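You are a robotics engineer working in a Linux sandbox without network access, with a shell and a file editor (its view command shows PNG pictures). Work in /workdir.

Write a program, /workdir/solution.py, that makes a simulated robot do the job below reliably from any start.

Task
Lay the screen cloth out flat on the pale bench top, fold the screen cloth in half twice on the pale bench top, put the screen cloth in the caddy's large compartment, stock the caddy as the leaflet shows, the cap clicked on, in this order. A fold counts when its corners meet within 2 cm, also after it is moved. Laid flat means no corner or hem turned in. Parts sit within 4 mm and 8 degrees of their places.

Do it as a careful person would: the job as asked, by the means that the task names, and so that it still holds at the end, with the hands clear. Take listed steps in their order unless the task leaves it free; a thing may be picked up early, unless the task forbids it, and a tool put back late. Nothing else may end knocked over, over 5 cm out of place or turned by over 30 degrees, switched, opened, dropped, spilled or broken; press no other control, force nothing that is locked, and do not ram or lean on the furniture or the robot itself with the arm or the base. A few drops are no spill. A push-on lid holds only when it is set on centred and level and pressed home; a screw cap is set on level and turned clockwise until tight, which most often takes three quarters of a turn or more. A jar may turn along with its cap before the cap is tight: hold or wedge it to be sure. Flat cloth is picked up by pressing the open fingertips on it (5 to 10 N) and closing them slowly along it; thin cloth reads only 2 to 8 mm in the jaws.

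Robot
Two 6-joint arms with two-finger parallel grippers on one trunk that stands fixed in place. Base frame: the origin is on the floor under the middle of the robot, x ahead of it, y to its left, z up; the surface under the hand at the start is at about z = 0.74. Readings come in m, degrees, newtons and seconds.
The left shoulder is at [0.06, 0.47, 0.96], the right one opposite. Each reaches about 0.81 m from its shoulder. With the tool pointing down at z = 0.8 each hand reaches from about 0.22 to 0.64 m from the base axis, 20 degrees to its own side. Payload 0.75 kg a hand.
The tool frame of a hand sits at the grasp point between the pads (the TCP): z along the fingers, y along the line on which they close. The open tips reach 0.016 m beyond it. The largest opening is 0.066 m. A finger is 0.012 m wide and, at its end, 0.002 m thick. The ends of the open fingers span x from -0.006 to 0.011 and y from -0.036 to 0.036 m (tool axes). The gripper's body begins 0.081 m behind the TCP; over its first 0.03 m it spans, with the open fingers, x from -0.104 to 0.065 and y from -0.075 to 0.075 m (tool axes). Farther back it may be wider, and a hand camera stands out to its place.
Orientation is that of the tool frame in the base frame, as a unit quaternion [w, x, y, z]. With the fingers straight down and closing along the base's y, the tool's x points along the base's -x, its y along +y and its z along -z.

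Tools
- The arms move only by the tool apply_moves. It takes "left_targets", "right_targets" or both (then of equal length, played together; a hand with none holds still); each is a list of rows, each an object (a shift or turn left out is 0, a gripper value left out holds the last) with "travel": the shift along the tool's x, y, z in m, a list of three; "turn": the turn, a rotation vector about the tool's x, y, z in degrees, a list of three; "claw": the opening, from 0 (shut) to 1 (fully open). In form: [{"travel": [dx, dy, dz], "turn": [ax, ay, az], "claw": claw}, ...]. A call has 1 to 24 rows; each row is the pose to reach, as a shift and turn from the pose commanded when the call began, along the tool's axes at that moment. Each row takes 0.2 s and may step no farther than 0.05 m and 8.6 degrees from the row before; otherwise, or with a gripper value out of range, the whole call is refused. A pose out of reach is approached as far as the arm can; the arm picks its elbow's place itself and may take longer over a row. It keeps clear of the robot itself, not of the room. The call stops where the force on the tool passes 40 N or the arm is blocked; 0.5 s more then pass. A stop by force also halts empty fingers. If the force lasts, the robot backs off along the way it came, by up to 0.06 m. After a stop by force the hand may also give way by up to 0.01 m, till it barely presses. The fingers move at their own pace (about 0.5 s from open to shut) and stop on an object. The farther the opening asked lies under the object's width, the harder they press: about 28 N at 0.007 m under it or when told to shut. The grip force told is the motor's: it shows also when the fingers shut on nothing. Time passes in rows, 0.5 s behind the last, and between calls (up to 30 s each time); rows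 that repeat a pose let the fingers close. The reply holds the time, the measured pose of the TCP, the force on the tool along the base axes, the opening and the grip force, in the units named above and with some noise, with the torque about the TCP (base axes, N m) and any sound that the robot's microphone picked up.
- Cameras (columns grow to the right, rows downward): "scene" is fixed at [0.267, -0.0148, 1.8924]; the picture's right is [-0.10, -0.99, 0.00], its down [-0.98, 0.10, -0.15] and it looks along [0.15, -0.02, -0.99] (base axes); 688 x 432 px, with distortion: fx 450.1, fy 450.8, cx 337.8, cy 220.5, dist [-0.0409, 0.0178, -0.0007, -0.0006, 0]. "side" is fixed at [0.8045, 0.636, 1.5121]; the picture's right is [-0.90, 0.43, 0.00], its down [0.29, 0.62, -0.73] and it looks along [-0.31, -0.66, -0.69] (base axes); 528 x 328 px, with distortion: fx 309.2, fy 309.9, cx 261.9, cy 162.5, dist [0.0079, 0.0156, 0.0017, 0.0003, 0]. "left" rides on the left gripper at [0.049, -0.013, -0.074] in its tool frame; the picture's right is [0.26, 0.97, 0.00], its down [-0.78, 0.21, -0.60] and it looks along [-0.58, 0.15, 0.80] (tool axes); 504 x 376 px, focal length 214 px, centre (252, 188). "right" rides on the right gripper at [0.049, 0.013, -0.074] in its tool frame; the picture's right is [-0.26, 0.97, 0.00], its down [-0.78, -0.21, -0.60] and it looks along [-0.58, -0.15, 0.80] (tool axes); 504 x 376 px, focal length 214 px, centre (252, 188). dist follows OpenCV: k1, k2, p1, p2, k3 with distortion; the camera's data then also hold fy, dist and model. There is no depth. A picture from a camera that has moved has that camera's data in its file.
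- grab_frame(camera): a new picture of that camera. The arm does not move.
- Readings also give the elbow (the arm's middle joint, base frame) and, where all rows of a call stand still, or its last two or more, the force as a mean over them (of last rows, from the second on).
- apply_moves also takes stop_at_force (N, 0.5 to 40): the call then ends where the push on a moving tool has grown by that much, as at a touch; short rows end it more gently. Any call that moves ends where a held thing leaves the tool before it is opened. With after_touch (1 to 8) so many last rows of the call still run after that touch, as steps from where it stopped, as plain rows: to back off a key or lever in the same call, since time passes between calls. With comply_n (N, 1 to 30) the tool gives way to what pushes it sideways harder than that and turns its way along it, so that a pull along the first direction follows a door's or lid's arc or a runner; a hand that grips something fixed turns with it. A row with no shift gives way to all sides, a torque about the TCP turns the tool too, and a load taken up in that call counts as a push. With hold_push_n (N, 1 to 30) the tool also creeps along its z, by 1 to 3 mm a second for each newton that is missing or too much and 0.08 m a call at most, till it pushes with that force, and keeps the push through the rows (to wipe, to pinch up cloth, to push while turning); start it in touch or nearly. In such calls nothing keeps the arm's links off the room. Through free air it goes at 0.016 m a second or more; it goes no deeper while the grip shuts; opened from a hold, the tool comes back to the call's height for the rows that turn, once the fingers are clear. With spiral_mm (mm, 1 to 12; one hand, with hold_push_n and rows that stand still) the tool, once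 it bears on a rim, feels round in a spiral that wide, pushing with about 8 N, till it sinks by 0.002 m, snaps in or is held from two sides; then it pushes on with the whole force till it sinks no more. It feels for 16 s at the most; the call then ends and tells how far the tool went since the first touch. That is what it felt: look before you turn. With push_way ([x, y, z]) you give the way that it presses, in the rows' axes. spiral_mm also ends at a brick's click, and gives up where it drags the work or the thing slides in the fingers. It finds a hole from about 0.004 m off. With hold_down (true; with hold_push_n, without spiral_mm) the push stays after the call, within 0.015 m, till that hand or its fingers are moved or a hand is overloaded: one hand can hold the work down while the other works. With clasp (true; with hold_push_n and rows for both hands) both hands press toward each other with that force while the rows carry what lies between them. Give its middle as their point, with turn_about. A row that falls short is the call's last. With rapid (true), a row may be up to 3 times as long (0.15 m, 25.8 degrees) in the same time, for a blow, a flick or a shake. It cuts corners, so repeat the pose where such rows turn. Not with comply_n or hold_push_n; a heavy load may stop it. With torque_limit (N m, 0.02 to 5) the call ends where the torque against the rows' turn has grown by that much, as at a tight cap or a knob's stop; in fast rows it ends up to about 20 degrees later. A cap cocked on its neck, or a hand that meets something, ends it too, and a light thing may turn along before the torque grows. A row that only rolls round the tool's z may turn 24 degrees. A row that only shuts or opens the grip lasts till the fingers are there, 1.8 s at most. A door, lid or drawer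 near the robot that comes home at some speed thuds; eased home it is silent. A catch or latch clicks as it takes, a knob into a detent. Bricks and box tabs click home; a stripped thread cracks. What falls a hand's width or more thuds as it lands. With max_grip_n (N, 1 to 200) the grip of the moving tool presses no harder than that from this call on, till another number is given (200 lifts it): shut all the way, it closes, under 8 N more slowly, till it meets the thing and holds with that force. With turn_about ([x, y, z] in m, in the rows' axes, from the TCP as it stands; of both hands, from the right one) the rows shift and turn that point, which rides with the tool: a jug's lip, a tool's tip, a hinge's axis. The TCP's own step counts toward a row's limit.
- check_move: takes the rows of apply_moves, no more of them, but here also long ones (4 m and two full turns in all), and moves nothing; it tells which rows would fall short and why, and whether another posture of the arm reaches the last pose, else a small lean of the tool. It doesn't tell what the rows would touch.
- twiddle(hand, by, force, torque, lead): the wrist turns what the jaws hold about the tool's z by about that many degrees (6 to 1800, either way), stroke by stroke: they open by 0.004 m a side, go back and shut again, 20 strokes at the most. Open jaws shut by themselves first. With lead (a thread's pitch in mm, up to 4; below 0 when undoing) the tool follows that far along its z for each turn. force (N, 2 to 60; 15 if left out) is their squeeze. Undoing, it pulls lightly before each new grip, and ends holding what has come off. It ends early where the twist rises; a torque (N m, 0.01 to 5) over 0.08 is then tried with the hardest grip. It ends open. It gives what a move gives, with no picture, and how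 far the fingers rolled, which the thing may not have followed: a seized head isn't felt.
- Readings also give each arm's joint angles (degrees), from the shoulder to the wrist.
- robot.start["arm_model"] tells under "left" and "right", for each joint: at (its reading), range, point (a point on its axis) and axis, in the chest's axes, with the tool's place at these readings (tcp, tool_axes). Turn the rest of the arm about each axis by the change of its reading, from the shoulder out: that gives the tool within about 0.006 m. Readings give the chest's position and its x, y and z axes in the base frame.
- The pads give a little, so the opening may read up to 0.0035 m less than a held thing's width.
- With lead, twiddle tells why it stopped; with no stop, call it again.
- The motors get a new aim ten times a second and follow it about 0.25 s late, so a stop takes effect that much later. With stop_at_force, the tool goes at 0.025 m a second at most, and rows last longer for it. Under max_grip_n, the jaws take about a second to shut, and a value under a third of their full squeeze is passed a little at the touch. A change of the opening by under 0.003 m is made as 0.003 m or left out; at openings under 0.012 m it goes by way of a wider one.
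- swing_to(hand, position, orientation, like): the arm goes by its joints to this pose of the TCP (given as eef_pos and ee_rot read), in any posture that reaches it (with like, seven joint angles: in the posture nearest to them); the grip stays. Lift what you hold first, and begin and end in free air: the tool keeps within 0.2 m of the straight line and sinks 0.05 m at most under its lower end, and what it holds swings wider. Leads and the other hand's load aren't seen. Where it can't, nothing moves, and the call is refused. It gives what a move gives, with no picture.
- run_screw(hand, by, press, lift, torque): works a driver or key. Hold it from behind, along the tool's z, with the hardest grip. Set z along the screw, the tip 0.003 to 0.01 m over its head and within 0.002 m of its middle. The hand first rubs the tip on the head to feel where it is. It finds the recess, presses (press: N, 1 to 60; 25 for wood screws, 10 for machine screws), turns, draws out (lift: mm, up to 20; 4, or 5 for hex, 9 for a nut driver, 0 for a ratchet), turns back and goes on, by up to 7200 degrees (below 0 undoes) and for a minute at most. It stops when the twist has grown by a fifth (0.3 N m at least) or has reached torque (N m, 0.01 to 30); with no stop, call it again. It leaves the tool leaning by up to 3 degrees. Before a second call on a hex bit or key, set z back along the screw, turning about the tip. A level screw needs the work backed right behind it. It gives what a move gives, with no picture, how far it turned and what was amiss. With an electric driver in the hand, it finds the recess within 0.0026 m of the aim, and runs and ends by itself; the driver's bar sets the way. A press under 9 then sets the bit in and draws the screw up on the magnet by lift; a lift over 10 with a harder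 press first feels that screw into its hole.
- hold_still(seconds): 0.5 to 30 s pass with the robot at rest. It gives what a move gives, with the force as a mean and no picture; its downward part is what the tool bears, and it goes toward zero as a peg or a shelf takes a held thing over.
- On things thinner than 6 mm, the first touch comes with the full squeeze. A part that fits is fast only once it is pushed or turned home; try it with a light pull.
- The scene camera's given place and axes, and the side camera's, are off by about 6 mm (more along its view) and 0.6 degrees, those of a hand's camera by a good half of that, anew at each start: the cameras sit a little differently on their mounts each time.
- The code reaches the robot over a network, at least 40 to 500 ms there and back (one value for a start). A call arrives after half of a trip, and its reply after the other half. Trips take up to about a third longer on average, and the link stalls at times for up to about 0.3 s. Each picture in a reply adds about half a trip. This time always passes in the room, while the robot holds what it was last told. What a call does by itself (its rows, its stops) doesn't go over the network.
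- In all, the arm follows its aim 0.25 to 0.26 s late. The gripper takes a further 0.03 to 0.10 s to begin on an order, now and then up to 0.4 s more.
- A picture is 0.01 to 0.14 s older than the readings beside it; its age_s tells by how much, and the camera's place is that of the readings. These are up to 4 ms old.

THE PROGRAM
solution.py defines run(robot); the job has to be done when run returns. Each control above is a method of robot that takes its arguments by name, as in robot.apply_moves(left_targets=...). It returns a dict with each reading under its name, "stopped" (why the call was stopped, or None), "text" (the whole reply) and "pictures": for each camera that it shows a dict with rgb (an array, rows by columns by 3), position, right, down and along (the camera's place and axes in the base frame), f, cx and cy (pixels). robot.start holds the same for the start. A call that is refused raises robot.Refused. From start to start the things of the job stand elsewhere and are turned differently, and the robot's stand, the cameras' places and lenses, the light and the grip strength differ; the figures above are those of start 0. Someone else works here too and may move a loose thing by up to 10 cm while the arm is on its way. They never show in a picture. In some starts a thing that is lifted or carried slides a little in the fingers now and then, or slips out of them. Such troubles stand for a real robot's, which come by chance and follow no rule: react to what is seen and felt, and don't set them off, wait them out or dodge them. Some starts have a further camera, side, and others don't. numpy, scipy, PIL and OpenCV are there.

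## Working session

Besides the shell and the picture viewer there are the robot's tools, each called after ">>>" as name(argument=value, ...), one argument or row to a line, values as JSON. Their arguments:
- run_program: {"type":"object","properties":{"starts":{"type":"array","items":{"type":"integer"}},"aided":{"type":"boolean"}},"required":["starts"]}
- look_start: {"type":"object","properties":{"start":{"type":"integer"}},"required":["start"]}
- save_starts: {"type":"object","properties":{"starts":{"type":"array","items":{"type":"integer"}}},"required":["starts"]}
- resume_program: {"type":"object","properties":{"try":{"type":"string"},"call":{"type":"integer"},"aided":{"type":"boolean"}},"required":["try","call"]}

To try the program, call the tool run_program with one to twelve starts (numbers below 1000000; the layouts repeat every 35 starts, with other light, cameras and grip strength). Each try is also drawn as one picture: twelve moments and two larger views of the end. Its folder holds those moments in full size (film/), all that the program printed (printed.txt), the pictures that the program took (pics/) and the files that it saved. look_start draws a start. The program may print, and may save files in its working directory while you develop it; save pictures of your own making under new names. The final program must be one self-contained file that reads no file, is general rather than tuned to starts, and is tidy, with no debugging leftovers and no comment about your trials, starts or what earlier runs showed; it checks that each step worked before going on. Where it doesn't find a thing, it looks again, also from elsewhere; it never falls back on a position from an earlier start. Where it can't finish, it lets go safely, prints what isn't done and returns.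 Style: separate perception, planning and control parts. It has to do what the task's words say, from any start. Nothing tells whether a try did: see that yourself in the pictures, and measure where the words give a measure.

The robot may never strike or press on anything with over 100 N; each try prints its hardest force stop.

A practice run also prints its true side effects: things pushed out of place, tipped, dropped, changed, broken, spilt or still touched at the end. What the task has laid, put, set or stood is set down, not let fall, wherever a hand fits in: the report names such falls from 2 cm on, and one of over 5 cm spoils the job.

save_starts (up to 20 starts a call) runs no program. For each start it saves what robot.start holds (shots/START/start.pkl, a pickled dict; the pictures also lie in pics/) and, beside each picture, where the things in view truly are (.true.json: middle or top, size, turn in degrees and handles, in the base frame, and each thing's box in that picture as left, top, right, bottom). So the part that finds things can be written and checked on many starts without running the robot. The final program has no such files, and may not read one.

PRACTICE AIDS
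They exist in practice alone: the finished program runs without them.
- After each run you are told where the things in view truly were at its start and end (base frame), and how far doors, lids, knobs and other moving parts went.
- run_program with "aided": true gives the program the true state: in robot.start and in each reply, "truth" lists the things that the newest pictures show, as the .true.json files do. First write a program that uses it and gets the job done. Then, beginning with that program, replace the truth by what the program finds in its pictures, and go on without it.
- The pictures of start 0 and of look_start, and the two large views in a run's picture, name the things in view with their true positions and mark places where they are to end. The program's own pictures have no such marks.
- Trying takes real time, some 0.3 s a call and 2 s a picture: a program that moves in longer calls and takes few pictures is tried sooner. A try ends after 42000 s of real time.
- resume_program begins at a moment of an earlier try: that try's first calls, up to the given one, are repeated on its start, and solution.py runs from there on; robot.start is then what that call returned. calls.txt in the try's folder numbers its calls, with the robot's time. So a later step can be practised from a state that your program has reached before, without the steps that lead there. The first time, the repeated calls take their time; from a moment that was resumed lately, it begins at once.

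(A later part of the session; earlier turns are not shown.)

```bash
cd /workdir/dev; grep -n "" ../runs/109_start142/log.txt | tail -105 | head -75 | cut -c1-200; grep -B3 -A3 "brush is not where\|brush has moved" ../runs/108_start142/log.txt | cut -c1-200 | head -60
```

```text
487:[971 t2416] gripped 0.0346 TRUE([503.0, 318.0] foot 740.0 tilt 1)
488:[973 t2417] inspect shift [-1.0, -0.4, 0.8] tilt 0.2 score 0.61 foot [509.6, 318.2, 781.7] w 0.0346 TRUE([505.0, 318.0] foot 783.0 tilt 1)
489:[975 t2425] inspect shift [-0.0, -0.1, 0.5] tilt 0.0 score 0.62 foot [386.3, -40.4, 782.8] w 0.0346 TRUE([382.0, -41.0] foot 784.0 tilt 1)
490:[977 t2428] inspect shift [-0.0, 0.3, -0.2] tilt 0.0 score 0.62 foot [386.3, -40.6, 755.2] w 0.0346 TRUE([382.0, -41.0] foot 756.0 tilt 1)
491:[981 t2435] down [-0.0, -2.2, 2.1] [-1.5  1.6  0.6] TRUE([381.0, -45.0] foot 741.0 tilt 1)
492:[985 t2440] hand sees screen cleaner [385.0, -45.3, 740.0] tilt 0 col 0.70 crisp 0.59 TRUE([381.0, -46.0] foot 740.0 tilt 0)
493:[985 t2440] set [386.0, -42.0, 740.0] TRUE([381.0, -46.0] foot 740.0 tilt 0)
494:[990 t2453] hand sees screen cleaner [384.2, -44.6, 740.0] tilt 0 col 0.76 crisp 0.57 TRUE([381.0, -46.0] foot 740.0 tilt 0)
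495:[990 t2453] take screen cleaner right 0 60 15 seen ([384.2, -44.6, 740.0], 0, 0.76) TRUE([381.0, -46.0] foot 740.0 tilt 0)
496:[995 t2462] gripped 0.0344 TRUE([380.0, -46.0] foot 740.0 tilt 0)
497:[997 t2464] inspect shift [0.5, -1.1, 1.3] tilt 0.1 score 0.59 foot [384.0, -45.2, 780.4] w 0.0344 TRUE([380.0, -46.0] foot 782.0 tilt 0)
498:[999 t2472] inspect shift [0.2, 0.9, 1.7] tilt 0.3 score 0.62 foot [626.1, -399.8, 789.6] w 0.0344 TRUE([624.0, -400.0] foot 788.0 tilt 0)
499:[999 t2472] socket [-0.4, -2.3] shine 0.53 share 1.00 [605.8, -358.4]
500:[1001 t2478] inspect shift [0.2, -0.1, 0.4] tilt 0.0 score 0.62 foot [605.2, -357.3, 789.0] w 0.0344 TRUE([603.0, -358.0] foot 788.0 tilt 0)
501:[1004 t2484] above [0.1, 0.6, 1.9] TRUE([603.0, -358.0] foot 777.0 tilt 0)
502:[1005 t2486] sunk 0.009 [2.5, 0.3, -4.4] [1.7 1.1 1.5] TRUE([605.0, -358.0] foot 770.0 tilt 1)
503:[1008 t2489] inspect shift [0.8, -0.2, 0.7] tilt 0.3 score 0.63 foot [627.7, -406.0, 796.8] w 0.0344 TRUE([626.0, -406.0] foot 796.0 tilt 1)
504:[1008 t2489] socket [-0.3, -0.0] shine 0.54 share 1.00 [605.6, -358.6]
505:[1010 t2496] inspect shift [-0.1, 0.2, -0.1] tilt 0.3 score 0.63 foot [605.3, -361.0, 795.6] w 0.0344 TRUE([604.0, -361.0] foot 795.0 tilt 1)
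506:[1013 t2502] above [-0.2, -1.6, 5.9] TRUE([603.0, -360.0] foot 781.0 tilt 1)
507:[1014 t2503] sunk 0.009 [1.8, 1.1, -5.9] [3.7 0.2 1.1] TRUE([602.0, -358.0] foot 769.0 tilt 0)
508:[1015 t2504] sunk 0.015 [1.6, 0.7, -12.5] [1.7 0.5 1.7] TRUE([602.0, -358.0] foot 763.0 tilt 0)
509:[1016 t2506] sunk 0.03270000000000001 [1.5, 0.1, -30.4] [4.  0.8 1.8] TRUE([602.0, -359.0] foot 745.0 tilt 0)
510:[1019 t2511] in_seat screen cleaner [-0.7, -0.1, 0.3] tilt 0.1 score 0.50 TRUE([602.0, -359.0] foot 744.0 tilt 0)
511:[1019 t2511] STOCKED screen cleaner
512:[1025 t2528] hand sees pump cap [331.4, 418.3, 740.0] tilt 0 col 0.63 crisp 0.78 TRUE([326.0, 418.0] foot 740.0 tilt 0)
513:[1025 t2528] take pump cap left 12 45 300 seen ([331.4, 418.3, 740.0], 0, 0.63) TRUE([326.0, 418.0] foot 740.0 tilt 0)
514:[1027 t2534] gripped 0.0263 TRUE([327.0, 418.0] foot 740.0 tilt 0)
515:[1029 t2536] inspect shift [1.5, -0.2, -0.5] tilt 0.4 score 0.69 foot [330.3, 417.8, 784.4] w 0.0263 TRUE([326.0, 419.0] foot 784.0 tilt 1)
516:[1032 t2545] inspect shift [0.3, -0.1, 0.6] tilt 0.1 score 0.72 foot [385.1, -40.1, 783.2] w 0.0257 TRUE([381.0, -42.0] foot 784.0 tilt 0)
517:[1034 t2547] inspect shift [0.5, 0.3, -0.2] tilt 0.1 score 0.71 foot [385.5, -40.6, 756.2] w 0.0257 TRUE([381.0, -43.0] foot 757.0 tilt 0)
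518:[1039 t2555] down [0.3, -0.1, 3.8] [-5.   8.6  7. ] TRUE([382.0, -45.0] foot 740.0 tilt 0)
519:[1042 t2560] hand sees pump cap [386.9, -44.1, 740.0] tilt 0 col 0.63 crisp 0.78 TRUE([382.0, -45.0] foot 740.0 tilt 0)
520:[1042 t2560] set [386.0, -42.0, 740.0] TRUE([382.0, -45.0] foot 740.0 tilt 0)
521:[1047 t2571] hand sees pump cap [386.6, -43.3, 740.0] tilt 0 col 0.76 crisp 0.80 TRUE([382.0, -45.0] foot 740.0 tilt 0)
522:[1047 t2571] take pump cap right 0 60 15 seen ([386.6, -43.3, 740.0], 0, 0.76) TRUE([382.0, -45.0] foot 740.0 tilt 0)
523:[1052 t2581] gripped 0.0257 TRUE([384.0, -47.0] foot 740.0 tilt 0)
524:[1054 t2583] inspect shift [2.6, 0.0, 1.3] tilt 0.5 score 0.71 foot [387.3, -45.9, 783.6] w 0.0257 TRUE([384.0, -47.0] foot 783.0 tilt 0)
525:[1058 t2593] inspect shift [-0.2, -0.3, 1.3] tilt 0.5 score 0.71 foot [604.9, -360.2, 876.9] w 0.0257 TRUE([603.0, -360.0] foot 876.0 tilt 1)
526:[1058 t2593] bottle [605.5, -358.5, 847.4] 0.53 tilt 0.4 TRUE([602.0, -359.0] foot 744.0 tilt 0)
527:[1061 t2597] inspect shift [0.2, -0.3, -0.2] tilt 0.6 score 0.71 foot [604.6, -360.3, 862.6] w 0.0257 TRUE([603.0, -360.0] foot 862.0 tilt 1)
528:[1064 t2602] above [-0.5, -0.7, 0.5] TRUE([603.0, -359.0] foot 847.0 tilt 1)
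529:[1065 t2603] sunk 0.009 [0.9, -0.1, -4.0] [1.9 0.9 2.6] TRUE([604.0, -359.0] foot 841.0 tilt 7)
530:[1068 t2606] inspect shift [1.6, 0.4, -1.1] tilt 7.9 score 0.71 foot [603.8, -357.7, 883.1] w 0.0257 TRUE([604.0, -358.0] foot 879.0 tilt 7)
531:[1068 t2606] bottle [605.4, -358.7, 847.5] 0.52 tilt 0.4 TRUE([602.0, -359.0] foot 744.0 tilt 0)
532:[1071 t2611] inspect shift [-0.1, 0.1, -0.0] tilt 0.4 score 0.72 foot [603.2, -357.6, 868.0] w 0.0257 TRUE([601.0, -358.0] foot 867.0 tilt 1)
533:[1074 t2616] above [-3.8, -1.4, 1.7] TRUE([599.0, -361.0] foot 848.0 tilt 0)
534:[1075 t2618] sunk 0.009 [4.2, 1.0, 1.6] [ 0.3 -0.2 10.1] TRUE([604.0, -359.0] foot 847.0 tilt 2)
535:[1078 t2620] inspect shift [0.4, 0.2, 0.5] tilt 0.4 score 0.72 foot [606.9, -358.7, 879.0] w 0.0257 TRUE([605.0, -359.0] foot 878.0 tilt 1)
536:[1078 t2620] bottle [605.9, -358.6, 847.7] 0.56 tilt 0.7 TRUE([602.0, -359.0] foot 744.0 tilt 0)
537:[1081 t2624] inspect shift [0.3, -0.2, 0.1] tilt 0.1 score 0.71 foot [605.8, -356.7, 865.2] w 0.0257 TRUE([604.0, -357.0] foot 864.0 tilt 1)
538:[1084 t2629] above [-0.8, 2.5, 1.6] TRUE([603.0, -356.0] foot 848.0 tilt 1)
539:[1085 t2631] sunk 0.009 [3.6, 1.4, 0.0] [ 5.4  1.3 11.9] TRUE([606.0, -356.0] foot 847.0 tilt 2)
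540:[1088 t2634] inspect shift [-0.3, -0.1, -1.1] tilt 0.5 score 0.71 foot [606.8, -359.0, 880.5] w 0.0257 TRUE([605.0, -359.0] foot 879.0 tilt 3)
541:[1088 t2634] bottle [606.2, -358.5, 847.4] 0.56 tilt 0.6 TRUE([603.0, -359.0] foot 744.0 tilt 0)
542:[1091 t2638] inspect shift [0.7, -0.7, 0.0] tilt 0.2 score 0.70 foot [606.6, -360.5, 863.8] w 0.0257 TRUE([605.0, -361.0] foot 861.0 tilt 3)
543:[1094 t2643] above [-1.1, -3.1, 2.1] TRUE([604.0, -361.0] foot 847.0 tilt 3)
544:[1095 t2645] sunk 0.009 [3.3, 1.1, 2.0] [-1.2 -0.2 10.9] TRUE([607.0, -359.0] foot 848.0 tilt 2)
545:[1098 t2647] inspect shift [-0.4, 0.9, -0.1] tilt 0.1 score 0.72 foot [606.5, -356.4, 879.7] w 0.0257 TRUE([605.0, -357.0] foot 877.0 tilt 3)
546:[1098 t2647] bottle [606.5, -358.6, 847.6] 0.57 tilt 0.8 TRUE([603.0, -359.0] foot 744.0 tilt 0)
547:[1101 t2651] inspect shift [0.2, 0.3, 0.3] tilt 0.1 score 0.72 foot [608.4, -356.1, 863.2] w 0.0257 TRUE([607.0, -357.0] foot 861.0 tilt 3)
548:[1104 t2656] above [2.1, 0.2, 3.6] TRUE([607.0, -359.0] foot 849.0 tilt 3)
549:[1105 t2658] sunk 0.009 [3.7, 0.7, -0.0] [ 3.   0.5 12.2] TRUE([610.0, -358.0] foot 846.0 tilt 6)
550:[1108 t2661] inspect shift [1.5, -0.1, -0.9] tilt 4.8 score 0.70 foot [603.9, -359.7, 878.0] w 0.0257 TRUE([603.0, -360.0] foot 875.0 tilt 7)
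551:[1108 t2661] bottle [607.0, -358.7, 847.9] 0.57 tilt 1.1 TRUE([603.0, -360.0] foot 744.0 tilt 0)
552:[1111 t2665] inspect shift [-0.6, 0.2, 0.4] tilt 0.1 score 0.70 foot [607.8, -357.1, 861.8] w 0.0257 TRUE([606.0, -358.0] foot 860.0 tilt 2)
553:[1114 t2670] above [-0.3, 2.8, 0.9] TRUE([605.0, -357.0] foot 847.0 tilt 2)
554:[1115 t2672] sunk 0.009 [2.1, 0.3, 0.4] [-5.4 -1.  10.5] TRUE([608.0, -356.0] foot 848.0 tilt 2)
555:[1118 t2674] inspect shift [0.8, -0.6, -0.4] tilt 0.1 score 0.69 foot [605.4, -357.6, 879.9] w 0.0257 TRUE([604.0, -358.0] foot 878.0 tilt 3)
556:[1118 t2674] bottle [606.9, -358.9, 847.7] 0.57 tilt 0.9 TRUE([603.0, -360.0] foot 744.0 tilt 0)
557:[1121 t2678] inspect shift [-0.3, 0.2, 0.4] tilt 0.1 score 0.69 foot [610.3, -359.4, 864.1] w 0.0257 TRUE([609.0, -360.0] foot 862.0 tilt 2)
558:[1124 t2683] above [2.5, -2.7, 3.6] TRUE([608.0, -362.0] foot 850.0 tilt 2)
559:[1125 t2685] sunk 0.009 [3.4, 0.8, 0.5] [ 0.1  1.2 12.2] TRUE([610.0, -361.0] foot 848.0 tilt 2)
560:[1128 t2688] inspect shift [-0.4, 0.3, -0.4] tilt 0.5 score 0.69 foot [605.9, -358.7, 879.1] w 0.0257 TRUE([604.0, -359.0] foot 877.0 tilt 3)
561:[1128 t2688] bottle [607.0, -358.5, 847.3] 0.57 tilt 1.0 TRUE([603.0, -359.0] foot 744.0 tilt 0)
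[934 t2323] press 0.042 [0.7, -0.7, -0.0] [ 5.1  0.6 22.8] TRUE([604.0, -358.0] foot 836.0 tilt 0)
[935 t2326] STOCKED pump cap
[940 t2338] take dusting brush right 45 75 75 seen None TRUE([326.0, 201.0] foot 744.0 tilt 0)
[940 t2338] MISHAP the dusting brush is not where it was
[955 t2367] hand sees dusting brush [329.6, 201.3, 744.0] tilt 0 col 0.44 crisp 0.74 TRUE([326.0, 201.0] foot 744.0 tilt 0)
[958 t2375] take dusting brush right 52 90 75 seen None TRUE([326.0, 201.0] foot 744.0 tilt 0)
[958 t2375] MISHAP the dusting brush is not where it was
[972 t2403] hand sees dusting brush [330.0, 201.0, 744.0] tilt 0 col 0.46 crisp 0.74 TRUE([326.0, 201.0] foot 744.0 tilt 0)
[975 t2411] take dusting brush right 45 75 75 seen None TRUE([326.0, 201.0] foot 744.0 tilt 0)
[975 t2411] MISHAP the dusting brush is not where it was
[989 t2438] hand sees dusting brush [329.6, 200.8, 744.0] tilt 0 col 0.46 crisp 0.74 TRUE([326.0, 201.0] foot 744.0 tilt 0)
[992 t2447] take dusting brush right 52 90 75 seen None TRUE([326.0, 201.0] foot 744.0 tilt 0)
[992 t2447] MISHAP the dusting brush is not where it was
[1006 t2475] hand sees dusting brush [330.0, 201.3, 744.0] tilt 0 col 0.43 crisp 0.74 TRUE([326.0, 201.0] foot 744.0 tilt 0)
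[1009 t2483] take dusting brush right 45 75 75 seen None TRUE([326.0, 201.0] foot 744.0 tilt 0)
[1009 t2483] MISHAP the dusting brush is not where it was
[1023 t2510] hand sees dusting brush [330.0, 201.5, 744.0] tilt 0 col 0.45 crisp 0.74 TRUE([326.0, 201.0] foot 744.0 tilt 0)
[1026 t2519] hand sees dusting brush [248.7, 310.7, 748.4] tilt 88 col 0.43 crisp 0.40 TRUE([326.0, 201.0] foot 744.0 tilt 0)
[1026 t2519] take dusting brush right 52 90 75 seen ([248.7, 310.7, 748.4], 88, 0.43) TRUE([326.0, 201.0] foot 744.0 tilt 0)
[1026 t2519] MISHAP the dusting brush has moved
[1032 t2530] hand sees dusting brush [329.3, 200.6, 744.0] tilt 0 col 0.64 crisp 0.66 TRUE([326.0, 201.0] foot 744.0 tilt 0)
[1032 t2530] take dusting brush left 70 0 0 seen ([329.3, 200.6, 744.0], 0, 0.64) TRUE([326.0, 201.0] foot 744.0 tilt 0)
[1032 t2530] MISHAP the dusting brush has moved
[1038 t2543] hand sees dusting brush [331.7, 200.8, 744.0] tilt 0 col 0.55 crisp 0.73 TRUE([326.0, 201.0] foot 744.0 tilt 0)
[1038 t2543] take dusting brush left 38 345 330 seen ([331.7, 200.8, 744.0], 0, 0.55) TRUE([326.0, 201.0] foot 744.0 tilt 0)
[1041 t2551] gripped 0.0148 TRUE([326.0, 201.0] foot 744.0 tilt 0)
```

```bash
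cd /workdir; grep -l "spiral" dev/*.py src*/*.py runs/*/solution.py | tr '\n' ' '; echo; grep -h -i "spiral\|felt" runs/0*/log.txt runs/0*/printed.txt 2>/dev/null | cut -c1-330 | head -40; tail -32 runs/109_start142/log.txt | cut -c1-200 | head -20
```

```text
runs/032_start13/solution.py runs/032_start2/solution.py runs/032_start27/solution.py runs/032_start8/solution.py runs/033_start13/solution.py runs/033_start19/solution.py runs/033_start2/solution.py runs/033_start27/solution.py runs/033_start31/solution.py runs/033_start8/solution.py 
[208 t395] spiral [1.6, -14.9, -2.9] TRUE([595.0, -579.0] foot 763.0 tilt 6)
[236 t420] spiral [8.8, -10.4, 18.2] TRUE([610.0, -566.0] foot 766.0 tilt 1)
[269 t478] spiral [7.3, -8.7, 15.9] TRUE([610.0, -564.0] foot 765.0 tilt 0)
[142 t265] spiral [5.8, -15.8, 24.9] TRUE([607.0, -476.0] foot 774.0 tilt 21)
[118 t261] spiral [9.4, -0.6, 99.8] TRUE([613.0, -358.0] foot 838.0 tilt 20)
[243 t478] spiral [7.5, 2.7, 3.4] TRUE([630.0, -509.0] foot 740.0 tilt 14)
[124 t281] spiral [11.6, 3.9, 96.5] TRUE([568.0, -401.0] foot 837.0 tilt 18)
[148 t334] spiral [-4.2, 8.0, -11.7] TRUE([551.0, -456.0] foot 743.0 tilt 53)
[1128 t2688] inspect shift [-0.4, 0.3, -0.4] tilt 0.5 score 0.69 foot [605.9, -358.7, 879.1] w 0.0257 TRUE([604.0, -359.0] foot 877.0 tilt 3)
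[1128 t2688] bottle [607.0, -358.5, 847.3] 0.57 tilt 1.0 TRUE([603.0, -359.0] foot 744.0 tilt 0)
[1131 t2692] inspect shift [0.1, -0.2, -0.2] tilt 0.2 score 0.69 foot [601.7, -357.6, 863.3] w 0.0257 TRUE([600.0, -358.0] foot 862.0 tilt 3)
[1134 t2697] above [-4.8, 3.2, 3.0] TRUE([601.0, -356.0] foot 848.0 tilt 3)
[1135 t2698] sunk 0.009 [3.6, 1.8, 1.8] [-3.3  0.1 13. ] TRUE([604.0, -355.0] foot 848.0 tilt 2)
[1138 t2701] inspect shift [-0.1, 0.1, -0.2] tilt 0.1 score 0.69 foot [607.4, -358.2, 879.2] w 0.0257 TRUE([606.0, -359.0] foot 877.0 tilt 3)
[1138 t2701] bottle [606.7, -358.1, 847.6] 0.56 tilt 0.7 TRUE([603.0, -359.0] foot 744.0 tilt 0)
[1141 t2705] inspect shift [0.0, -0.1, 0.0] tilt 0.1 score 0.69 foot [605.2, -361.6, 862.9] w 0.0257 TRUE([604.0, -362.0] foot 861.0 tilt 3)
[1144 t2710] above [-3.5, -4.2, 2.8] TRUE([602.0, -363.0] foot 848.0 tilt 3)
[1145 t2712] sunk 0.009 [3.7, 0.5, 1.8] [-3.1 -0.8 11.4] TRUE([605.0, -362.0] foot 848.0 tilt 2)
[1146 t2713] MISHAP the pump cap does not go in
[1149 t2718] inspect shift [0.4, -0.2, -0.1] tilt 4.0 score 0.70 foot [562.9, -241.9, 782.0] w 0.0257 TRUE([561.0, -242.0] foot 780.0 tilt 4)
[1151 t2720] inspect shift [1.1, 0.4, 0.8] tilt 0.3 score 0.68 foot [564.2, -239.6, 755.6] w 0.0257 TRUE([562.0, -240.0] foot 755.0 tilt 0)
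[1155 t2727] down [2.9, 0.7, 1.7] [1.5 0.5 1.6] TRUE([566.0, -241.0] foot 740.0 tilt 1)
[1158 t2731] hand sees pump cap [572.0, -239.7, 740.0] tilt 0 col 0.65 crisp 0.81 TRUE([566.0, -241.0] foot 740.0 tilt 0)
[1158 t2731] set [566.0, -242.0, 740.0] TRUE([566.0, -241.0] foot 740.0 tilt 0)
[1161 t2736] Traceback (most recent call last):
  File "solution.py", line 3643, in run
    stock_caddy(rig,bench); log('ALL STOCKED'); look_at_cloth(rig,bench); layers(bench,ORDER[0])
    ~~~~~~~~~~~^^^^^^^^^^^
```

```bash
cd /workdir/dev; grep -l "fit_held" *.py; ls ../runs/*/k*_held.pkl | wc -l; nproc; cat a23.py | head -30; cat a70.py
```

```text
a11.py
a32.py
a5.py
a6.py
lib.py
lib_old.py
2597
2
from fake import *
import lib,time,glob,pickle,re,sys
lib.log=lambda *a:None; lib.mm=lambda a:np.round(1000*np.asarray(a,float)).astype(int).tolist()
def loadc(f):
    d=pickle.load(open(f,'rb')); b=fake_bench(0,0); b.corner=d['corner']; b.tray=replace(TRAY,middle=d['tray'][0],yaw=d['tray'][1]); b.caddy=replace(CADDY,middle=d['caddy'][0],yaw=d['caddy'][1])
    b.loose={BRUSH:resting(BRUSH,b.tray.middle,BENCH_Z+LINING)}; b.cloth=Outline(d['outline'])
    v=d['view']; V=View.__new__(View); V.rgb=v['rgb']; V.pose=Pose(v['place'],v['axes']); V.focal=v['focal']; V.centre=v['centre']; V.distortion=v['dist']; V.cache={}; V.hidden=v['hidden']; V.joints=None
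    return b,V,d
def files(run): return sorted(glob.glob('/workdir/runs/%s_start*/c*.pkl'%run),key=lambda f:(int(re.search(r'start(\d+)',f)[1]),int(re.search(r'/c(\d+)',f)[1])))
if __name__=='__main__':
  for f in files('041')[::2]:
    b,V,d=loadc(f); t=time.time(); g=plan_deep_hold(ERR,b,d['held'].reshape(-1,2),0); H=whole_hems(b.cloth,d['held'].reshape(-1,2))
    if b.cloth.share<0.68 and not g: continue
    out='%s:%s %.2f hems %s'%(re.search(r'start(\d+)',f)[1],f.split('_')[-1][:-4],b.cloth.share,[round(float(c),1) for c,_ in H[:4]])
    if g:
        paths,key=raising_bar(ERR,b,g); start,tw=bar_between(g); ways=TOWARDS if (b.cloth.middle-start[:2])@direction(start[3]+90)>0 else AWAY
        key[4]=0.265; P=plan_bar_lay(ERR,b,key,tw,0.22,ways,sheet_shape(0.265,0.22,0.115),[(0,0.067),(0,0.058),(-0.035,0.008),(-0.035,0.002)])
        out+=' %s %s'%('near' if ways is TOWARDS else 'far',P and (P[1],[(lib.mm(P[0][s][-1].tip[:2]),round(float(P[0][s][-1].axes[2,1]),2)) for s in SIDES]))
    t1=time.time()-t; t=time.time(); F=b.cloth.frame()
    if b.cloth.share>0.68: out+=' pulls %s'%[bool(plan_pull(ERR,b,c)) for c in (F[::2],F[1::2])]
    print(out,'%.1f %.1f'%(t1,time.time()-t))
  b,V,d=loadc(glob.glob('/workdir/runs/041_start1/c*_f2.pkl')[0]); c=d['truth']['swab tube']['centre']; p=V.project(np.array([c[0],c[1],0.83])).round().astype(int)
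  T=tints(V)[p[1]-7:p[1]+8:2,p[0]-7:p[0]+8:2]; np.set_printoptions(precision=2,suppress=True,linewidth=200); print(V.rgb[p[1],p[0]]); print(T[3:5,2:6].reshape(-1,3).T); print(TUBE)
# hand views of the cap: standing vs lying fits
from a23 import *
import json,os
from PIL import Image
def handview(d,n):
    N=[int(l.split()[0]) for l in open(d+'/calls.txt') if 'grab_frame' in l]; F=sorted((g for g in glob.glob(d+'/pics/*.json') if '/000_' not in g),key=lambda g:int(os.path.basename(g).split('_')[0]))
    f=[g for g in F[N.index(n):][:1] if 'scene' not in g]
    if not f: return None
    f=f[0]; side=f.split('_')[-1][:-5]; p=json.load(open(f)); V=View({**p,'rgb':np.array(Image.open(f[:-4]+'png').convert('RGB')).astype(np.float32)})
    e=ArmErrors(side); e.values=pickle.load(open(d+'/ready.pkl','rb'))['arms'][side]['e']
    axes=V.pose.axes@CAMERA_AXES[side].T; V.joints=inverse(side,Pose(V.pose.place-axes@CAMERA_PLACE[side],axes)); V.pose=e.camera_pose(V.joints); V.hidden=finger_mask(V,e.camera_on_hand(),0.066); return V
if __name__=='__main__':
  I=[]
  for d in sorted(glob.glob('/workdir/runs/10[348]_start*')):
    k=0
    for l in open(d+'/log.txt'):
        m=re.match(r'\[(\d+) t\d+\] hand sees pump cap (\[.*?\]) tilt (\d+).*TRUE\((\[.*?\]) foot \S+ tilt (\d+)',l)
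        if not m or k>=(4 if int(m[5])>45 else 1): continue
        V=handview(d,int(m[1])); k+=1
        if V is None: continue
        c=np.array(eval(m[2]))[:2]/1000
        s=fit_resting(V,resting(CAP,c,BENCH_Z),BENCH_Z); L=max((fit_resting(V,resting(CAP,c,BENCH_Z,b),BENCH_Z) for b in (0,45,90,135)),key=lambda f:agreement(V,f.pieces())[0]*f.score)
        print(d[14:],m[1],'true tilt',m[5],*['| %.0f %.2f cr1 %.2f cr2 %.2f'%(agreement(V,f.pieces())[0]*f.score,f.score,crispness(V,f,1),crispness(V,f,2)) for f in (s,L)])
        p=V.project(s.middle).astype(int); im=cv2.resize(cv2.getRectSubPix(V.rgb.astype(np.uint8),(70,70),tuple(map(float,p))),None,fx=3,fy=3,interpolation=cv2.INTER_CUBIC); cv2.putText(im,d[14:]+' '+m[5],(2,12),0,.45,(255,0,0)); I.append(im)
  I+=[0*I[0]]*(-len(I)%8); Image.fromarray(np.vstack([np.hstack(I[k:k+8]) for k in range(0,len(I),8)])).save('/workdir/view/a.png')
```

```bash
cd /workdir/dev; cat a32.py | head -30; cat > a73.py <<'E'
# inspect scores against height error
import glob,re,sys,numpy as np,collections
D=collections.defaultdict(list)
for d in sorted(glob.glob('/workdir/runs/*_start*')):
    if int(d.split('/')[-1][:3])<66: continue
    try: L=open(d+'/log.txt').read().split('\n')
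    except: continue
    for l in L:
        m=re.search(r'\] take (\w+ \w+) (\w+) (\d+)',l)
        if m: part=m.group(1).split()[1]; first=None; lean=m[3]
        m=re.search(r'\[(\d+) t\d+\] inspect shift \[.*?\] tilt (\S+) score (\S+) foot (\[.*?\]).*TRUE\((\[.*?\]) foot (\S+) tilt (\d+)\)',l)
        if m:
            s=float(m[3]); first=first or s; f=eval(m[4]); D[part].append((s,s/first,f[2]-float(m[6]),float(m[2])-float(m[7]),d[14:],m[1],lean))
for p,R in D.items():
    A=np.array([r[:4] for r in R]); bad=(abs(A[:,2])>5.5)|(abs(A[:,3])>6)
    print(p,len(A),'good score pct',np.percentile(A[~bad,0],[0,1,5,50,95]),'ratio',np.percentile(A[~bad,1],[0,1,5]).round(2))
    for r,b in zip(R,bad):
        if b: print('    BAD %.2f %.2f dz %.0f dt %.0f'%r[:4],*r[4:])
E
python3 a73.py
```

```text
import glob,re,pickle,numpy as np,os
from lib import *
from kd import unpack,PN
import lib
def rims(caddy,part,wider,dz): return rim_points(caddy,part,wider)+[0,0,dz]
out=[]
for f in sorted(glob.glob('/workdir/runs/0*_start*/s*_socket.jpg')):
    d,b=os.path.split(f); n=int(b[1:].split('_')[0])
    if int(d[14:17])<34 or not os.path.exists(d+'/k%03d_held.pkl'%n): continue
    K=pickle.load(open(d+'/k%03d_held.pkl'%n,'rb')); P=PN[K['part']]; T=K['truth']; c=T['cleaning caddy']
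    nx=[k for k in sorted(glob.glob(d+'/k*_held.pkl')) if n<int(os.path.basename(k)[1:].split('_')[0])<=n+3]
    if not nx: continue
    K2=pickle.load(open(nx[0],'rb')); h2=Pose(*K2['hand']); s2=fit_held(unpack(K2['view']),Sighting(P,*K2['guess']),h2); t2=K2['truth'][P.name]
    view=unpack(K['view']); hand=Pose(*K['hand']); seen=fit_held(view,Sighting(P,*K['guess']),hand); view=hide(view,seen,margin=4)
    b=Bench.__new__(Bench); b.caddy=replace(CADDY,middle=K['caddy'][0],yaw=K['caddy'][1]); b.seated=[PN[k] for k in K['seated']]
    view=b.without_seated(view); empty=[p for p in SOCKETS if p not in b.seated]
    c0,sh=fit_sockets(view,b.caddy,P,empty)
    s=np.r_[np.array(c['centre'][:2])+rot_z((c['yaw']+45)%90-45)[:2,:2]@np.array(SOCKETS[P][0]),0.74+SOCKETS[P][1]]
    ep=np.r_[s2.middle[:2]-t2['centre'][:2],s2.middle[2]-t2['centre'][2]]
    out.append(dict(tag=d[14:]+'@%d'%n,part=P.name,shade=np.log(blur(view.rgb.mean(2),0.6)+4).astype(np.float16),view={**K['view'],'hidden':view.hidden,'rgb':K['view']['rgb']},c0=(c0.middle,c0.yaw),empty=[p.name for p in empty],s=s,ep=ep,tilt=t2['tilt'],yaw=heading(-h2.axes[:,0]),cyaw=(c['yaw']+45)%90-45))
pickle.dump(out,open('/tmp/sock.pkl','wb')); print(len(out))
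bulb 306 good score pct [0.64   0.65   0.6725 0.72   0.76  ] ratio [0.9  0.91 0.94]
tube 274 good score pct [0.63 0.63 0.66 0.72 0.75] ratio [0.97 0.97 0.99]
cap 390 good score pct [0.49 0.67 0.69 0.73 0.77] ratio [0.92 0.94 0.96]
cleaner 284 good score pct [0.57 0.57 0.58 0.63 0.66] ratio [0.89 0.94 0.97]
brush 114 good score pct [0.52   0.5299 0.56   0.72   0.76  ] ratio [0.7  0.72 0.75]
    BAD 0.53 0.74 dz -12 dt -3 109_start140 790 38
    BAD 0.56 0.78 dz -11 dt -1 109_start140 792 38
    BAD 0.57 0.79 dz -8 dt -15 109_start140 801 38
    BAD 0.54 0.75 dz -9 dt -15 109_start140 803 38
    BAD 0.56 0.78 dz -11 dt -9 109_start140 812 38
    BAD 0.55 0.76 dz -10 dt -9 109_start140 814 38
    BAD 0.53 0.74 dz -11 dt -17 109_start140 823 38
    BAD 0.54 0.75 dz -11 dt -17 109_start140 825 38
    BAD 0.49 0.68 dz -12 dt -24 109_start140 834 38
    BAD 0.47 0.65 dz -12 dt -25 109_start140 836 38
    BAD 0.47 0.65 dz -14 dt -31 109_start140 845 38
    BAD 0.46 0.64 dz -14 dt -30 109_start140 847 38
    BAD 0.44 0.61 dz -17 dt -38 109_start140 856 38
    BAD 0.46 0.64 dz -17 dt -38 109_start140 858 38
```

```bash
cd /workdir/dev; cat kd.py | head; cat > a74.py <<'E'
import glob,re,pickle,numpy as np,os,time
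from lib import *
from kd import unpack,PN
import lib
fs=[]
for d in sorted(glob.glob('/workdir/runs/*_start*')):
    if int(d[14:17])<66 or not os.path.exists(d+'/log.txt'): continue
    for l in open(d+'/log.txt'):
        m=re.search(r'\] take (\w+ \w+)',l)
        if m: part=m[1]
        m=re.search(r'\[(\d+) t\d+\] inspect .* score (\S+)',l)
        if m and float(m[2])<(0.66 if 'brush' in part or 'cap' in part else 0.55): fs.append(d+'/k%03d_held.pkl'%int(m[1]))
for f in fs:
    if not os.path.exists(f): continue
    K=pickle.load(open(f,'rb')); P=PN[K['part']]; T=K['truth'][P.name]; V=unpack(K['view']); h=Pose(*K['hand']); g=Sighting(P,*K['guess'])
    t=time.time(); s=fit_held(V,g,h); print(f[14:],P.name,'%.2f dz %.0f tilt %.0f true %s  %.1fs'%(s.score,1000*(s.foot[2]-T['foot_top_z'][0]),s.tilt,T['tilt'],time.time()-t))
E
python3 a74.py
```

```text
import glob,pickle,sys
from util import *
from lib import *
def unpack(d):
    v=View(dict(rgb=d['rgb'].astype(np.float32),position=d['place'],right=d['axes'][:,0],down=d['axes'][:,1],along=d['axes'][:,2],f=d['focal'][0],fy=d['focal'][1],cx=d['centre'][0]+.5,cy=d['centre'][1]+.5,dist=d['dist'])); v.hidden=d['hidden']; return v
PN={p.name:p for p in PARTS}
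def kept(pat):
    out=[]
    for f in sorted(glob.glob('/workdir/runs/'+pat)):
        d=pickle.load(open(f,'rb')); d['view']=unpack(d['view']); d['f']=f.split('runs/')[1][:-4].replace('_start','s'); out.append(d)
066_start26/k600_held.pkl pump cap 0.54 dz -0 tilt 3 true 7  1.2s
066_start26/k603_held.pkl pump cap 0.50 dz -3 tilt 0 true 5  0.6s
066_start26/k605_held.pkl pump cap 0.54 dz -5 tilt 12 true 5  1.4s
103_start101/k921_held.pkl dusting brush 0.54 dz 1 tilt 1 true 3  0.8s
103_start101/k923_held.pkl dusting brush 0.52 dz 1 tilt 1 true 3  0.8s
103_start101/k930_held.pkl dusting brush 0.53 dz 1 tilt 0 true 4  0.8s
108_start142/k1084_held.pkl dusting brush 0.56 dz 2 tilt 4 true 5  0.9s
108_start142/k1093_held.pkl dusting brush 0.56 dz 1 tilt 0 true 3  0.9s
108_start142/k1095_held.pkl dusting brush 0.54 dz 1 tilt 0 true 3  0.8s
109_start140/k790_held.pkl dusting brush 0.54 dz -12 tilt 4 true 5  1.7s
109_start140/k792_held.pkl dusting brush 0.55 dz -11 tilt 1 true 4  0.8s
109_start140/k801_held.pkl dusting brush 0.57 dz -8 tilt 2 true 17  1.6s
109_start140/k803_held.pkl dusting brush 0.54 dz -9 tilt 0 true 15  0.9s
109_start140/k812_held.pkl dusting brush 0.56 dz -11 tilt 1 true 10  0.8s
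109_start140/k814_held.pkl dusting brush 0.55 dz -10 tilt 0 true 9  0.8s
109_start140/k823_held.pkl dusting brush 0.53 dz -11 tilt 6 true 23  1.8s
109_start140/k825_held.pkl dusting brush 0.54 dz -11 tilt 0 true 17  0.8s
109_start140/k834_held.pkl dusting brush 0.48 dz -12 tilt 0 true 25  0.9s
109_start140/k836_held.pkl dusting brush 0.47 dz -12 tilt 0 true 25  0.9s
109_start140/k845_held.pkl dusting brush 0.47 dz -14 tilt 1 true 32  0.8s
109_start140/k847_held.pkl dusting brush 0.46 dz -14 tilt 1 true 31  0.8s
109_start140/k856_held.pkl dusting brush 0.43 dz -17 tilt 0 true 38  0.9s
109_start140/k858_held.pkl dusting brush 0.45 dz -17 tilt 0 true 38  0.8s
```

```bash
cd /workdir/dev; cat > a75.py <<'E'
import glob,re,pickle,numpy as np,os,time
from lib import *
from kd import unpack,PN
for f in ['109_start140/k790','109_start140/k801','103_start101/k921','108_start142/k1084']:
    K=pickle.load(open('/workdir/runs/'+f+'_held.pkl','rb')); P=PN[K['part']]; T=K['truth'][P.name]; view=unpack(K['view']).unmasked(); hand=Pose(*K['hand']); guess=Sighting(P,*K['guess'])
    def moved(x):
        turn = turn_matrix(np.radians(x[3] * hand.axes[:, 1] + x[4] * np.cross(hand.axes[:, 1], guess.axis)))
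        return Sighting(guess.part, hand.place + turn @ (guess.foot - hand.place + hand.axes @ x[:3]), turn @ guess.axis)
    keys=[(s,t) for s in (*range(0, 41, 4), -5, -10) for t in (0, -5, 5, -11, 11, -18, 18, -27, 27)]
    starts=[np.r_[-s / 1000 * UP @ hand.axes, t, 0] for s,t in keys]
    steps=np.array([0.002, 0.001, 0.002, 2, 0.7]); fewest = max(0.9 * len(shown_edges(view, moved(starts[0]), 0)[0]), 10)
    merit = lambda x, scale: crispness(view, moved(x), scale, 0, fewest) - 0.006 * np.log1p((x / steps) ** 2).sum()
    wc = lambda x, scale: merit(x, scale) + 0.2 * moved(x).scored(view).score
    o=sorted(range(len(keys)),key=lambda i:-wc(starts[i],3)); print(f,T['tilt'])
    for i in o[:14]:
        a=climb(lambda x: merit(x, 3), starts[i], steps, 1); b=climb(lambda x: merit(x, 1), a, steps / 2, 1); s=moved(b)
        c=climb(lambda x: merit(x, 1),climb(lambda x: merit(x, 2),climb(lambda x: merit(x, 5), starts[i], steps*[1,1,1,1,3], 1),steps,1),steps/2,1); s2=moved(c)
        print('  ',keys[i],'m %.2f col %.2f'%(merit(starts[i],3),moved(starts[i]).scored(view).score),'-> %.2f'%crispness(view,s,1,0,fewest),(b*[1e3,1e3,1e3,1,1]).round(1),'dz %.0f t %.0f'%(1000*(s.foot[2]-T['foot_top_z'][0]),s.tilt),'|| %.2f'%crispness(view,s2,1,0,fewest),(c*[1e3,1e3,1e3,1,1]).round(1),'dz %.0f t %.0f'%(1000*(s2.foot[2]-T['foot_top_z'][0]),s2.tilt))
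E
python3 a75.py
```

```text
109_start140/k790 5
   (8, -5) m 0.60 col 0.03 -> 0.51 [ 4.6  0.6  4.5 -0.1 -0.1] dz -13 t 1 || 0.55 [ 7.1  0.8 -0.3 -5.1  0.1] dz -11 t 5
   (8, 0) m 0.60 col 0.01 -> 0.51 [ 4.5  0.5  4.8 -0.  -0.1] dz -13 t 1 || 0.51 [4.4 0.4 4.8 0.2 0.2] dz -13 t 2
   (24, -11) m 0.55 col 0.21 -> 0.51 [11.4 -1.1 22.1 -8.8 -2. ] dz -29 t 9 || 0.51 [10.  -1.6 23.4 -7.5 -1.6] dz -30 t 7
   (12, -5) m 0.57 col 0.09 -> 0.53 [ 5.9  0.5  2.2 -2.7  0.3] dz -12 t 3 || 0.51 [3.9 0.3 5.9 0.7 0.2] dz -13 t 2
   (0, -5) m 0.61 col -0.10 -> 0.49 [-0.1  0.  -1.1 -3.9  0.1] dz -5 t 4 || 0.73 [-4.5 -1.2 -6.6  2.4  2.6] dz 2 t 5
   (20, -11) m 0.55 col 0.19 -> 0.51 [10.2 -1.4 23.1 -7.7 -1.7] dz -29 t 7 || 0.51 [ 8.4 -1.7 25.3 -5.8 -1.6] dz -30 t 6
   (36, -18) m 0.53 col 0.26 -> 0.50 [ 23.9  -0.1  16.  -22.9   0.1] dz -31 t 23 || 0.50 [ 23.9  -0.1  16.  -22.8  -0.1] dz -31 t 23
   (16, -11) m 0.55 col 0.15 -> 0.49 [11.5 -0.2 13.4 -9.8 -0.8] dz -23 t 10 || 0.50 [ 12.2   0.1   9.2 -11.1  -0.8] dz -21 t 11
   (4, -5) m 0.59 col -0.05 -> 0.55 [ 7.1  0.8 -0.1 -5.   0.1] dz -11 t 5 || 0.55 [ 7.1  0.7 -0.1 -5.1  0.1] dz -11 t 5
   (8, -11) m 0.58 col 0.01 -> 0.55 [ 7.   0.7 -0.1 -5.   0.1] dz -11 t 5 || 0.55 [ 7.1  0.7 -0.1 -5.   0.1] dz -11 t 5
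   (4, 0) m 0.58 col -0.03 -> 0.51 [ 4.8  0.5  4.4 -0.5 -0.3] dz -13 t 1 || 0.55 [ 7.   0.7 -0.1 -4.9  0.2] dz -11 t 5
   (4, -11) m 0.59 col -0.08 -> 0.53 [ 3.9 -1.3  2.9 -9.4  0.2] dz -11 t 9 || 0.55 [ 7.5  1.1 -1.6 -5.7 -0.1] dz -10 t 6
   (0, 0) m 0.59 col -0.08 -> 0.50 [ 0.4  0.1 -1.3 -5.  -0.4] dz -5 t 5 || 0.49 [ 1.1  0.5 -1.9 -1.8  0.2] dz -5 t 2
   (16, -5) m 0.55 col 0.12 -> 0.51 [4.5 0.5 4.6 0.  0.1] dz -13 t 1 || 0.55 [ 9.1  1.7 -6.  -9.3 -0. ] dz -8 t 9
109_start140/k801 17
   (0, 0) m 0.64 col 0.21 -> 0.54 [ 1.8  0.2 -1.2  0.  -0.7] dz -15 t 1 || 0.54 [ 0.  -0.9 -0.1  2.4  0.2] dz -14 t 2
   (4, 0) m 0.62 col 0.22 -> 0.53 [ 1.2 -0.2 -0.4  0.8 -0.3] dz -15 t 1 || 0.53 [ 1.4 -0.1 -0.5  0.5 -0.3] dz -15 t 1
   (-5, 5) m 0.62 col 0.21 -> 0.57 [ 1.4  0.8 -8.7  1.7 -0.2] dz -8 t 2 || 0.58 [  1.8   0.9 -10.    0.7  -0.1] dz -7 t 1
   (-5, 11) m 0.61 col 0.20 -> 0.53 [-2.9  0.1 -2.6  9.2 -0.1] dz -9 t 9 || 0.58 [  1.8   0.8 -10.    0.6  -0.2] dz -7 t 1
   (0, 5) m 0.61 col 0.21 -> 0.53 [ 1.3 -0.2 -0.5  0.6 -0.3] dz -15 t 1 || 0.53 [ 1.2 -0.1 -0.5  0.7 -0.4] dz -15 t 1
   (-10, 5) m 0.61 col 0.19 -> 0.56 [ -0.5   0.7 -10.    6.4  -0.1] dz -5 t 6 || 0.56 [ -0.3   0.7 -10.1   7.   -0.1] dz -4 t 7
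   (-5, 0) m 0.61 col 0.18 -> 0.54 [-0.3 -0.2 -7.1  2.5  0.3] dz -8 t 3 || 0.57 [ 1.3  0.8 -8.8  0.8 -0.5] dz -8 t 1
   (4, -5) m 0.58 col 0.22 -> 0.53 [ 1.4 -0.2 -0.5  0.6 -0.3] dz -15 t 1 || 0.54 [ 1.1 -0.1 -1.1  0.8 -0.4] dz -14 t 1
   (4, 5) m 0.59 col 0.19 -> 0.54 [ 1.3 -0.1 -1.2  0.7 -0.4] dz -14 t 1 || 0.53 [ 0.3 -0.9  0.5  1.8  0.1] dz -15 t 2
   (-10, 0) m 0.59 col 0.15 -> 0.53 [-5.   0.2 -8.3 -0.6 -2. ] dz -5 t 2 || 0.58 [  1.7   0.8 -10.    0.6  -0.2] dz -7 t 1
   (8, 0) m 0.57 col 0.20 -> 0.54 [ 1.2 -0.1 -1.2  0.7 -0.4] dz -14 t 1 || 0.54 [ 0.  -0.9 -0.2  2.4  0.1] dz -14 t 2
   (8, -5) m 0.57 col 0.22 -> 0.54 [ 1.2 -0.1 -1.1  0.9 -0.3] dz -14 t 1 || 0.53 [ 1.4 -0.1 -0.5  0.4 -0.4] dz -15 t 0
   (-5, -5) m 0.58 col 0.15 -> 0.55 [-3.6 -1.3 -4.8  0.1 -0.2] dz -9 t 0 || 0.58 [  1.8   0.8 -10.    0.5  -0.2] dz -7 t 0
   (12, 0) m 0.57 col 0.17 -> 0.50 [ 5.7 -0.3 12.6 -0.2 -1.6] dz -28 t 1 || 0.51 [-0.1 -0.9 16.6 -1.7  0.1] dz -28 t 2
103_start101/k921 3
   (0, 0) m 0.60 col 0.38 -> 0.54 [ 0.3  1.3 -1.   0.4  1. ] dz 1 t 0 || 0.54 [ 0.5  1.3 -1.   0.5  1.2] dz 1 t 1
   (0, -5) m 0.59 col 0.40 -> 0.54 [ 0.4  1.3 -1.   0.4  0.9] dz 1 t 0 || 0.54 [ 0.4  1.3 -1.   0.5  1.1] dz 1 t 1
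   (0, -11) m 0.56 col 0.41 -> 0.54 [ 0.4  1.3 -1.   0.4  1. ] dz 1 t 0 || 0.54 [ 0.4  1.3 -1.   0.5  1.1] dz 1 t 1
   (32, -11) m 0.58 col 0.21 -> 0.50 [23.1  0.9 23.1 -8.1  0.1] dz -31 t 8 || 0.54 [ 23.9  -0.7  23.6 -13.4   0.8] dz -30 t 13
   (16, -5) m 0.55 col 0.35 -> 0.56 [12.8  0.8  4.4 -5.8  2. ] dz -11 t 6 || 0.55 [12.   0.7  6.4 -4.6  1.9] dz -12 t 5
   (12, -11) m 0.54 col 0.40 -> 0.56 [ 12.1   1.   -0.1 -13.6   0.8] dz -8 t 14 || 0.58 [ 14.7   1.5  -3.5 -10.7   1.8] dz -8 t 11
   (0, -18) m 0.54 col 0.39 -> 0.57 [  8.    1.3  -4.5 -10.6   0.8] dz -2 t 11 || 0.54 [ 0.4  1.3 -1.   0.4  1.2] dz 1 t 1
   (8, -5) m 0.54 col 0.41 -> 0.54 [ 0.4  1.4 -1.   0.5  1. ] dz 1 t 1 || 0.54 [ 0.5  1.3 -1.1  0.5  1.2] dz 1 t 1
   (0, 5) m 0.55 col 0.35 -> 0.54 [ 0.4  1.3 -1.   0.4  1.2] dz 1 t 1 || 0.54 [ 0.4  1.3 -1.   0.5  1.1] dz 1 t 1
   (20, -5) m 0.55 col 0.30 -> 0.54 [15.7  0.4 10.4 -8.2  1.6] dz -17 t 8 || 0.50 [ 9.9 -0.1 17.9 -0.5  1.6] dz -19 t 1
   (12, -5) m 0.53 col 0.38 -> 0.58 [ 14.8   1.5  -3.5 -10.6   1.9] dz -8 t 11 || 0.55 [11.3  0.3  8.2 -2.9  2.3] dz -13 t 3
   (8, -11) m 0.52 col 0.42 -> 0.57 [  8.1   1.3  -4.6 -10.9   0.7] dz -2 t 11 || 0.56 [ 12.3   0.7  -1.5 -14.5   1. ] dz -7 t 15
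   (4, -5) m 0.52 col 0.41 -> 0.53 [ 0.4  1.5 -1.   0.4  0.8] dz 1 t 0 || 0.54 [ 0.5  1.2 -1.1  0.5  1.3] dz 1 t 1
   (4, -11) m 0.52 col 0.43 -> 0.57 [  8.    1.3  -4.5 -10.5   0.8] dz -2 t 11 || 0.54 [ 0.4  1.3 -1.   0.5  1.1] dz 1 t 1
108_start142/k1084 5
   (0, 0) m 0.64 col -0.20 -> 0.56 [-1.8  0.5  1.6  4.2  0.5] dz 2 t 4 || 0.70 [-2.2 -0.8  1.6  4.6  2.1] dz 2 t 5
   (0, 5) m 0.64 col -0.20 -> 0.56 [-1.8  0.5  1.6  4.2  0.5] dz 2 t 4 || 0.70 [-2.2 -0.8  1.6  4.6  2.1] dz 2 t 5
   (12, -5) m 0.58 col -0.08 -> 0.52 [ 6.8 -0.7 11.8 -2.4  0.4] dz -12 t 2 || 0.60 [ 3.9  1.   0.4 -3.4 -0.2] dz -1 t 3
   (12, 0) m 0.58 col -0.10 -> 0.54 [ 8.4  0.6  9.7 -0.1  0.3] dz -11 t 0 || 0.54 [ 8.4  0.6  9.7 -0.1  0.3] dz -11 t 0
   (8, -5) m 0.58 col -0.12 -> 0.58 [ 1.8  0.7  1.  -0.9  0. ] dz -0 t 1 || 0.57 [11.5  1.3  1.6 -5.6  0.1] dz -7 t 5
   (4, -5) m 0.59 col -0.17 -> 0.57 [ 0.7  0.8 -2.9  0.1  0.5] dz 4 t 0 || 0.70 [-2.2 -0.8  1.6  4.5  2.1] dz 2 t 5
   (4, 0) m 0.59 col -0.17 -> 0.58 [ 1.8  0.8  1.  -0.8  0. ] dz -0 t 1 || 0.70 [-2.2 -0.9  1.6  4.6  2.1] dz 2 t 5
   (16, 0) m 0.55 col -0.08 -> 0.54 [ 8.3  0.6  9.7 -0.   0.3] dz -11 t 0 || 0.54 [ 8.1  0.5 10.8  0.3  0.3] dz -12 t 1
   (32, -11) m 0.52 col 0.08 -> 0.48 [19.9 -0.1 26.9 -9.2 -1. ] dz -31 t 9 || 0.50 [ 22.2  -0.   22.6 -12.5  -0.5] dz -29 t 12
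   (16, -5) m 0.54 col -0.04 -> 0.54 [ 8.4  0.6  9.7 -0.1  0.2] dz -11 t 0 || 0.54 [ 8.4  0.6  9.7 -0.1  0.3] dz -11 t 0
   (32, 0) m 0.55 col -0.09 -> 0.53 [20.   0.1 25.4  0.8  1.2] dz -31 t 1 || 0.55 [19.8 -0.1 25.9  1.9  1.7] dz -31 t 3
   (8, 0) m 0.56 col -0.13 -> 0.60 [ 3.9  1.   0.4 -3.5 -0.2] dz -1 t 3 || 0.70 [-2.3 -0.9  1.7  4.4  2.1] dz 2 t 5
   (20, -5) m 0.53 col -0.02 -> 0.51 [14.1 -0.2 16.  -5.8 -0.1] dz -20 t 6 || 0.50 [12.7  0.2 14.3 -4.7  0. ] dz -18 t 4
   (-5, -11) m 0.59 col -0.30 -> 0.59 [-1.5 -0.7 -1.9 -4.1  0.3] dz 4 t 4 || 0.62 [-0.4 -0.6 -0.9  2.   1.9] dz 3 t 3
```

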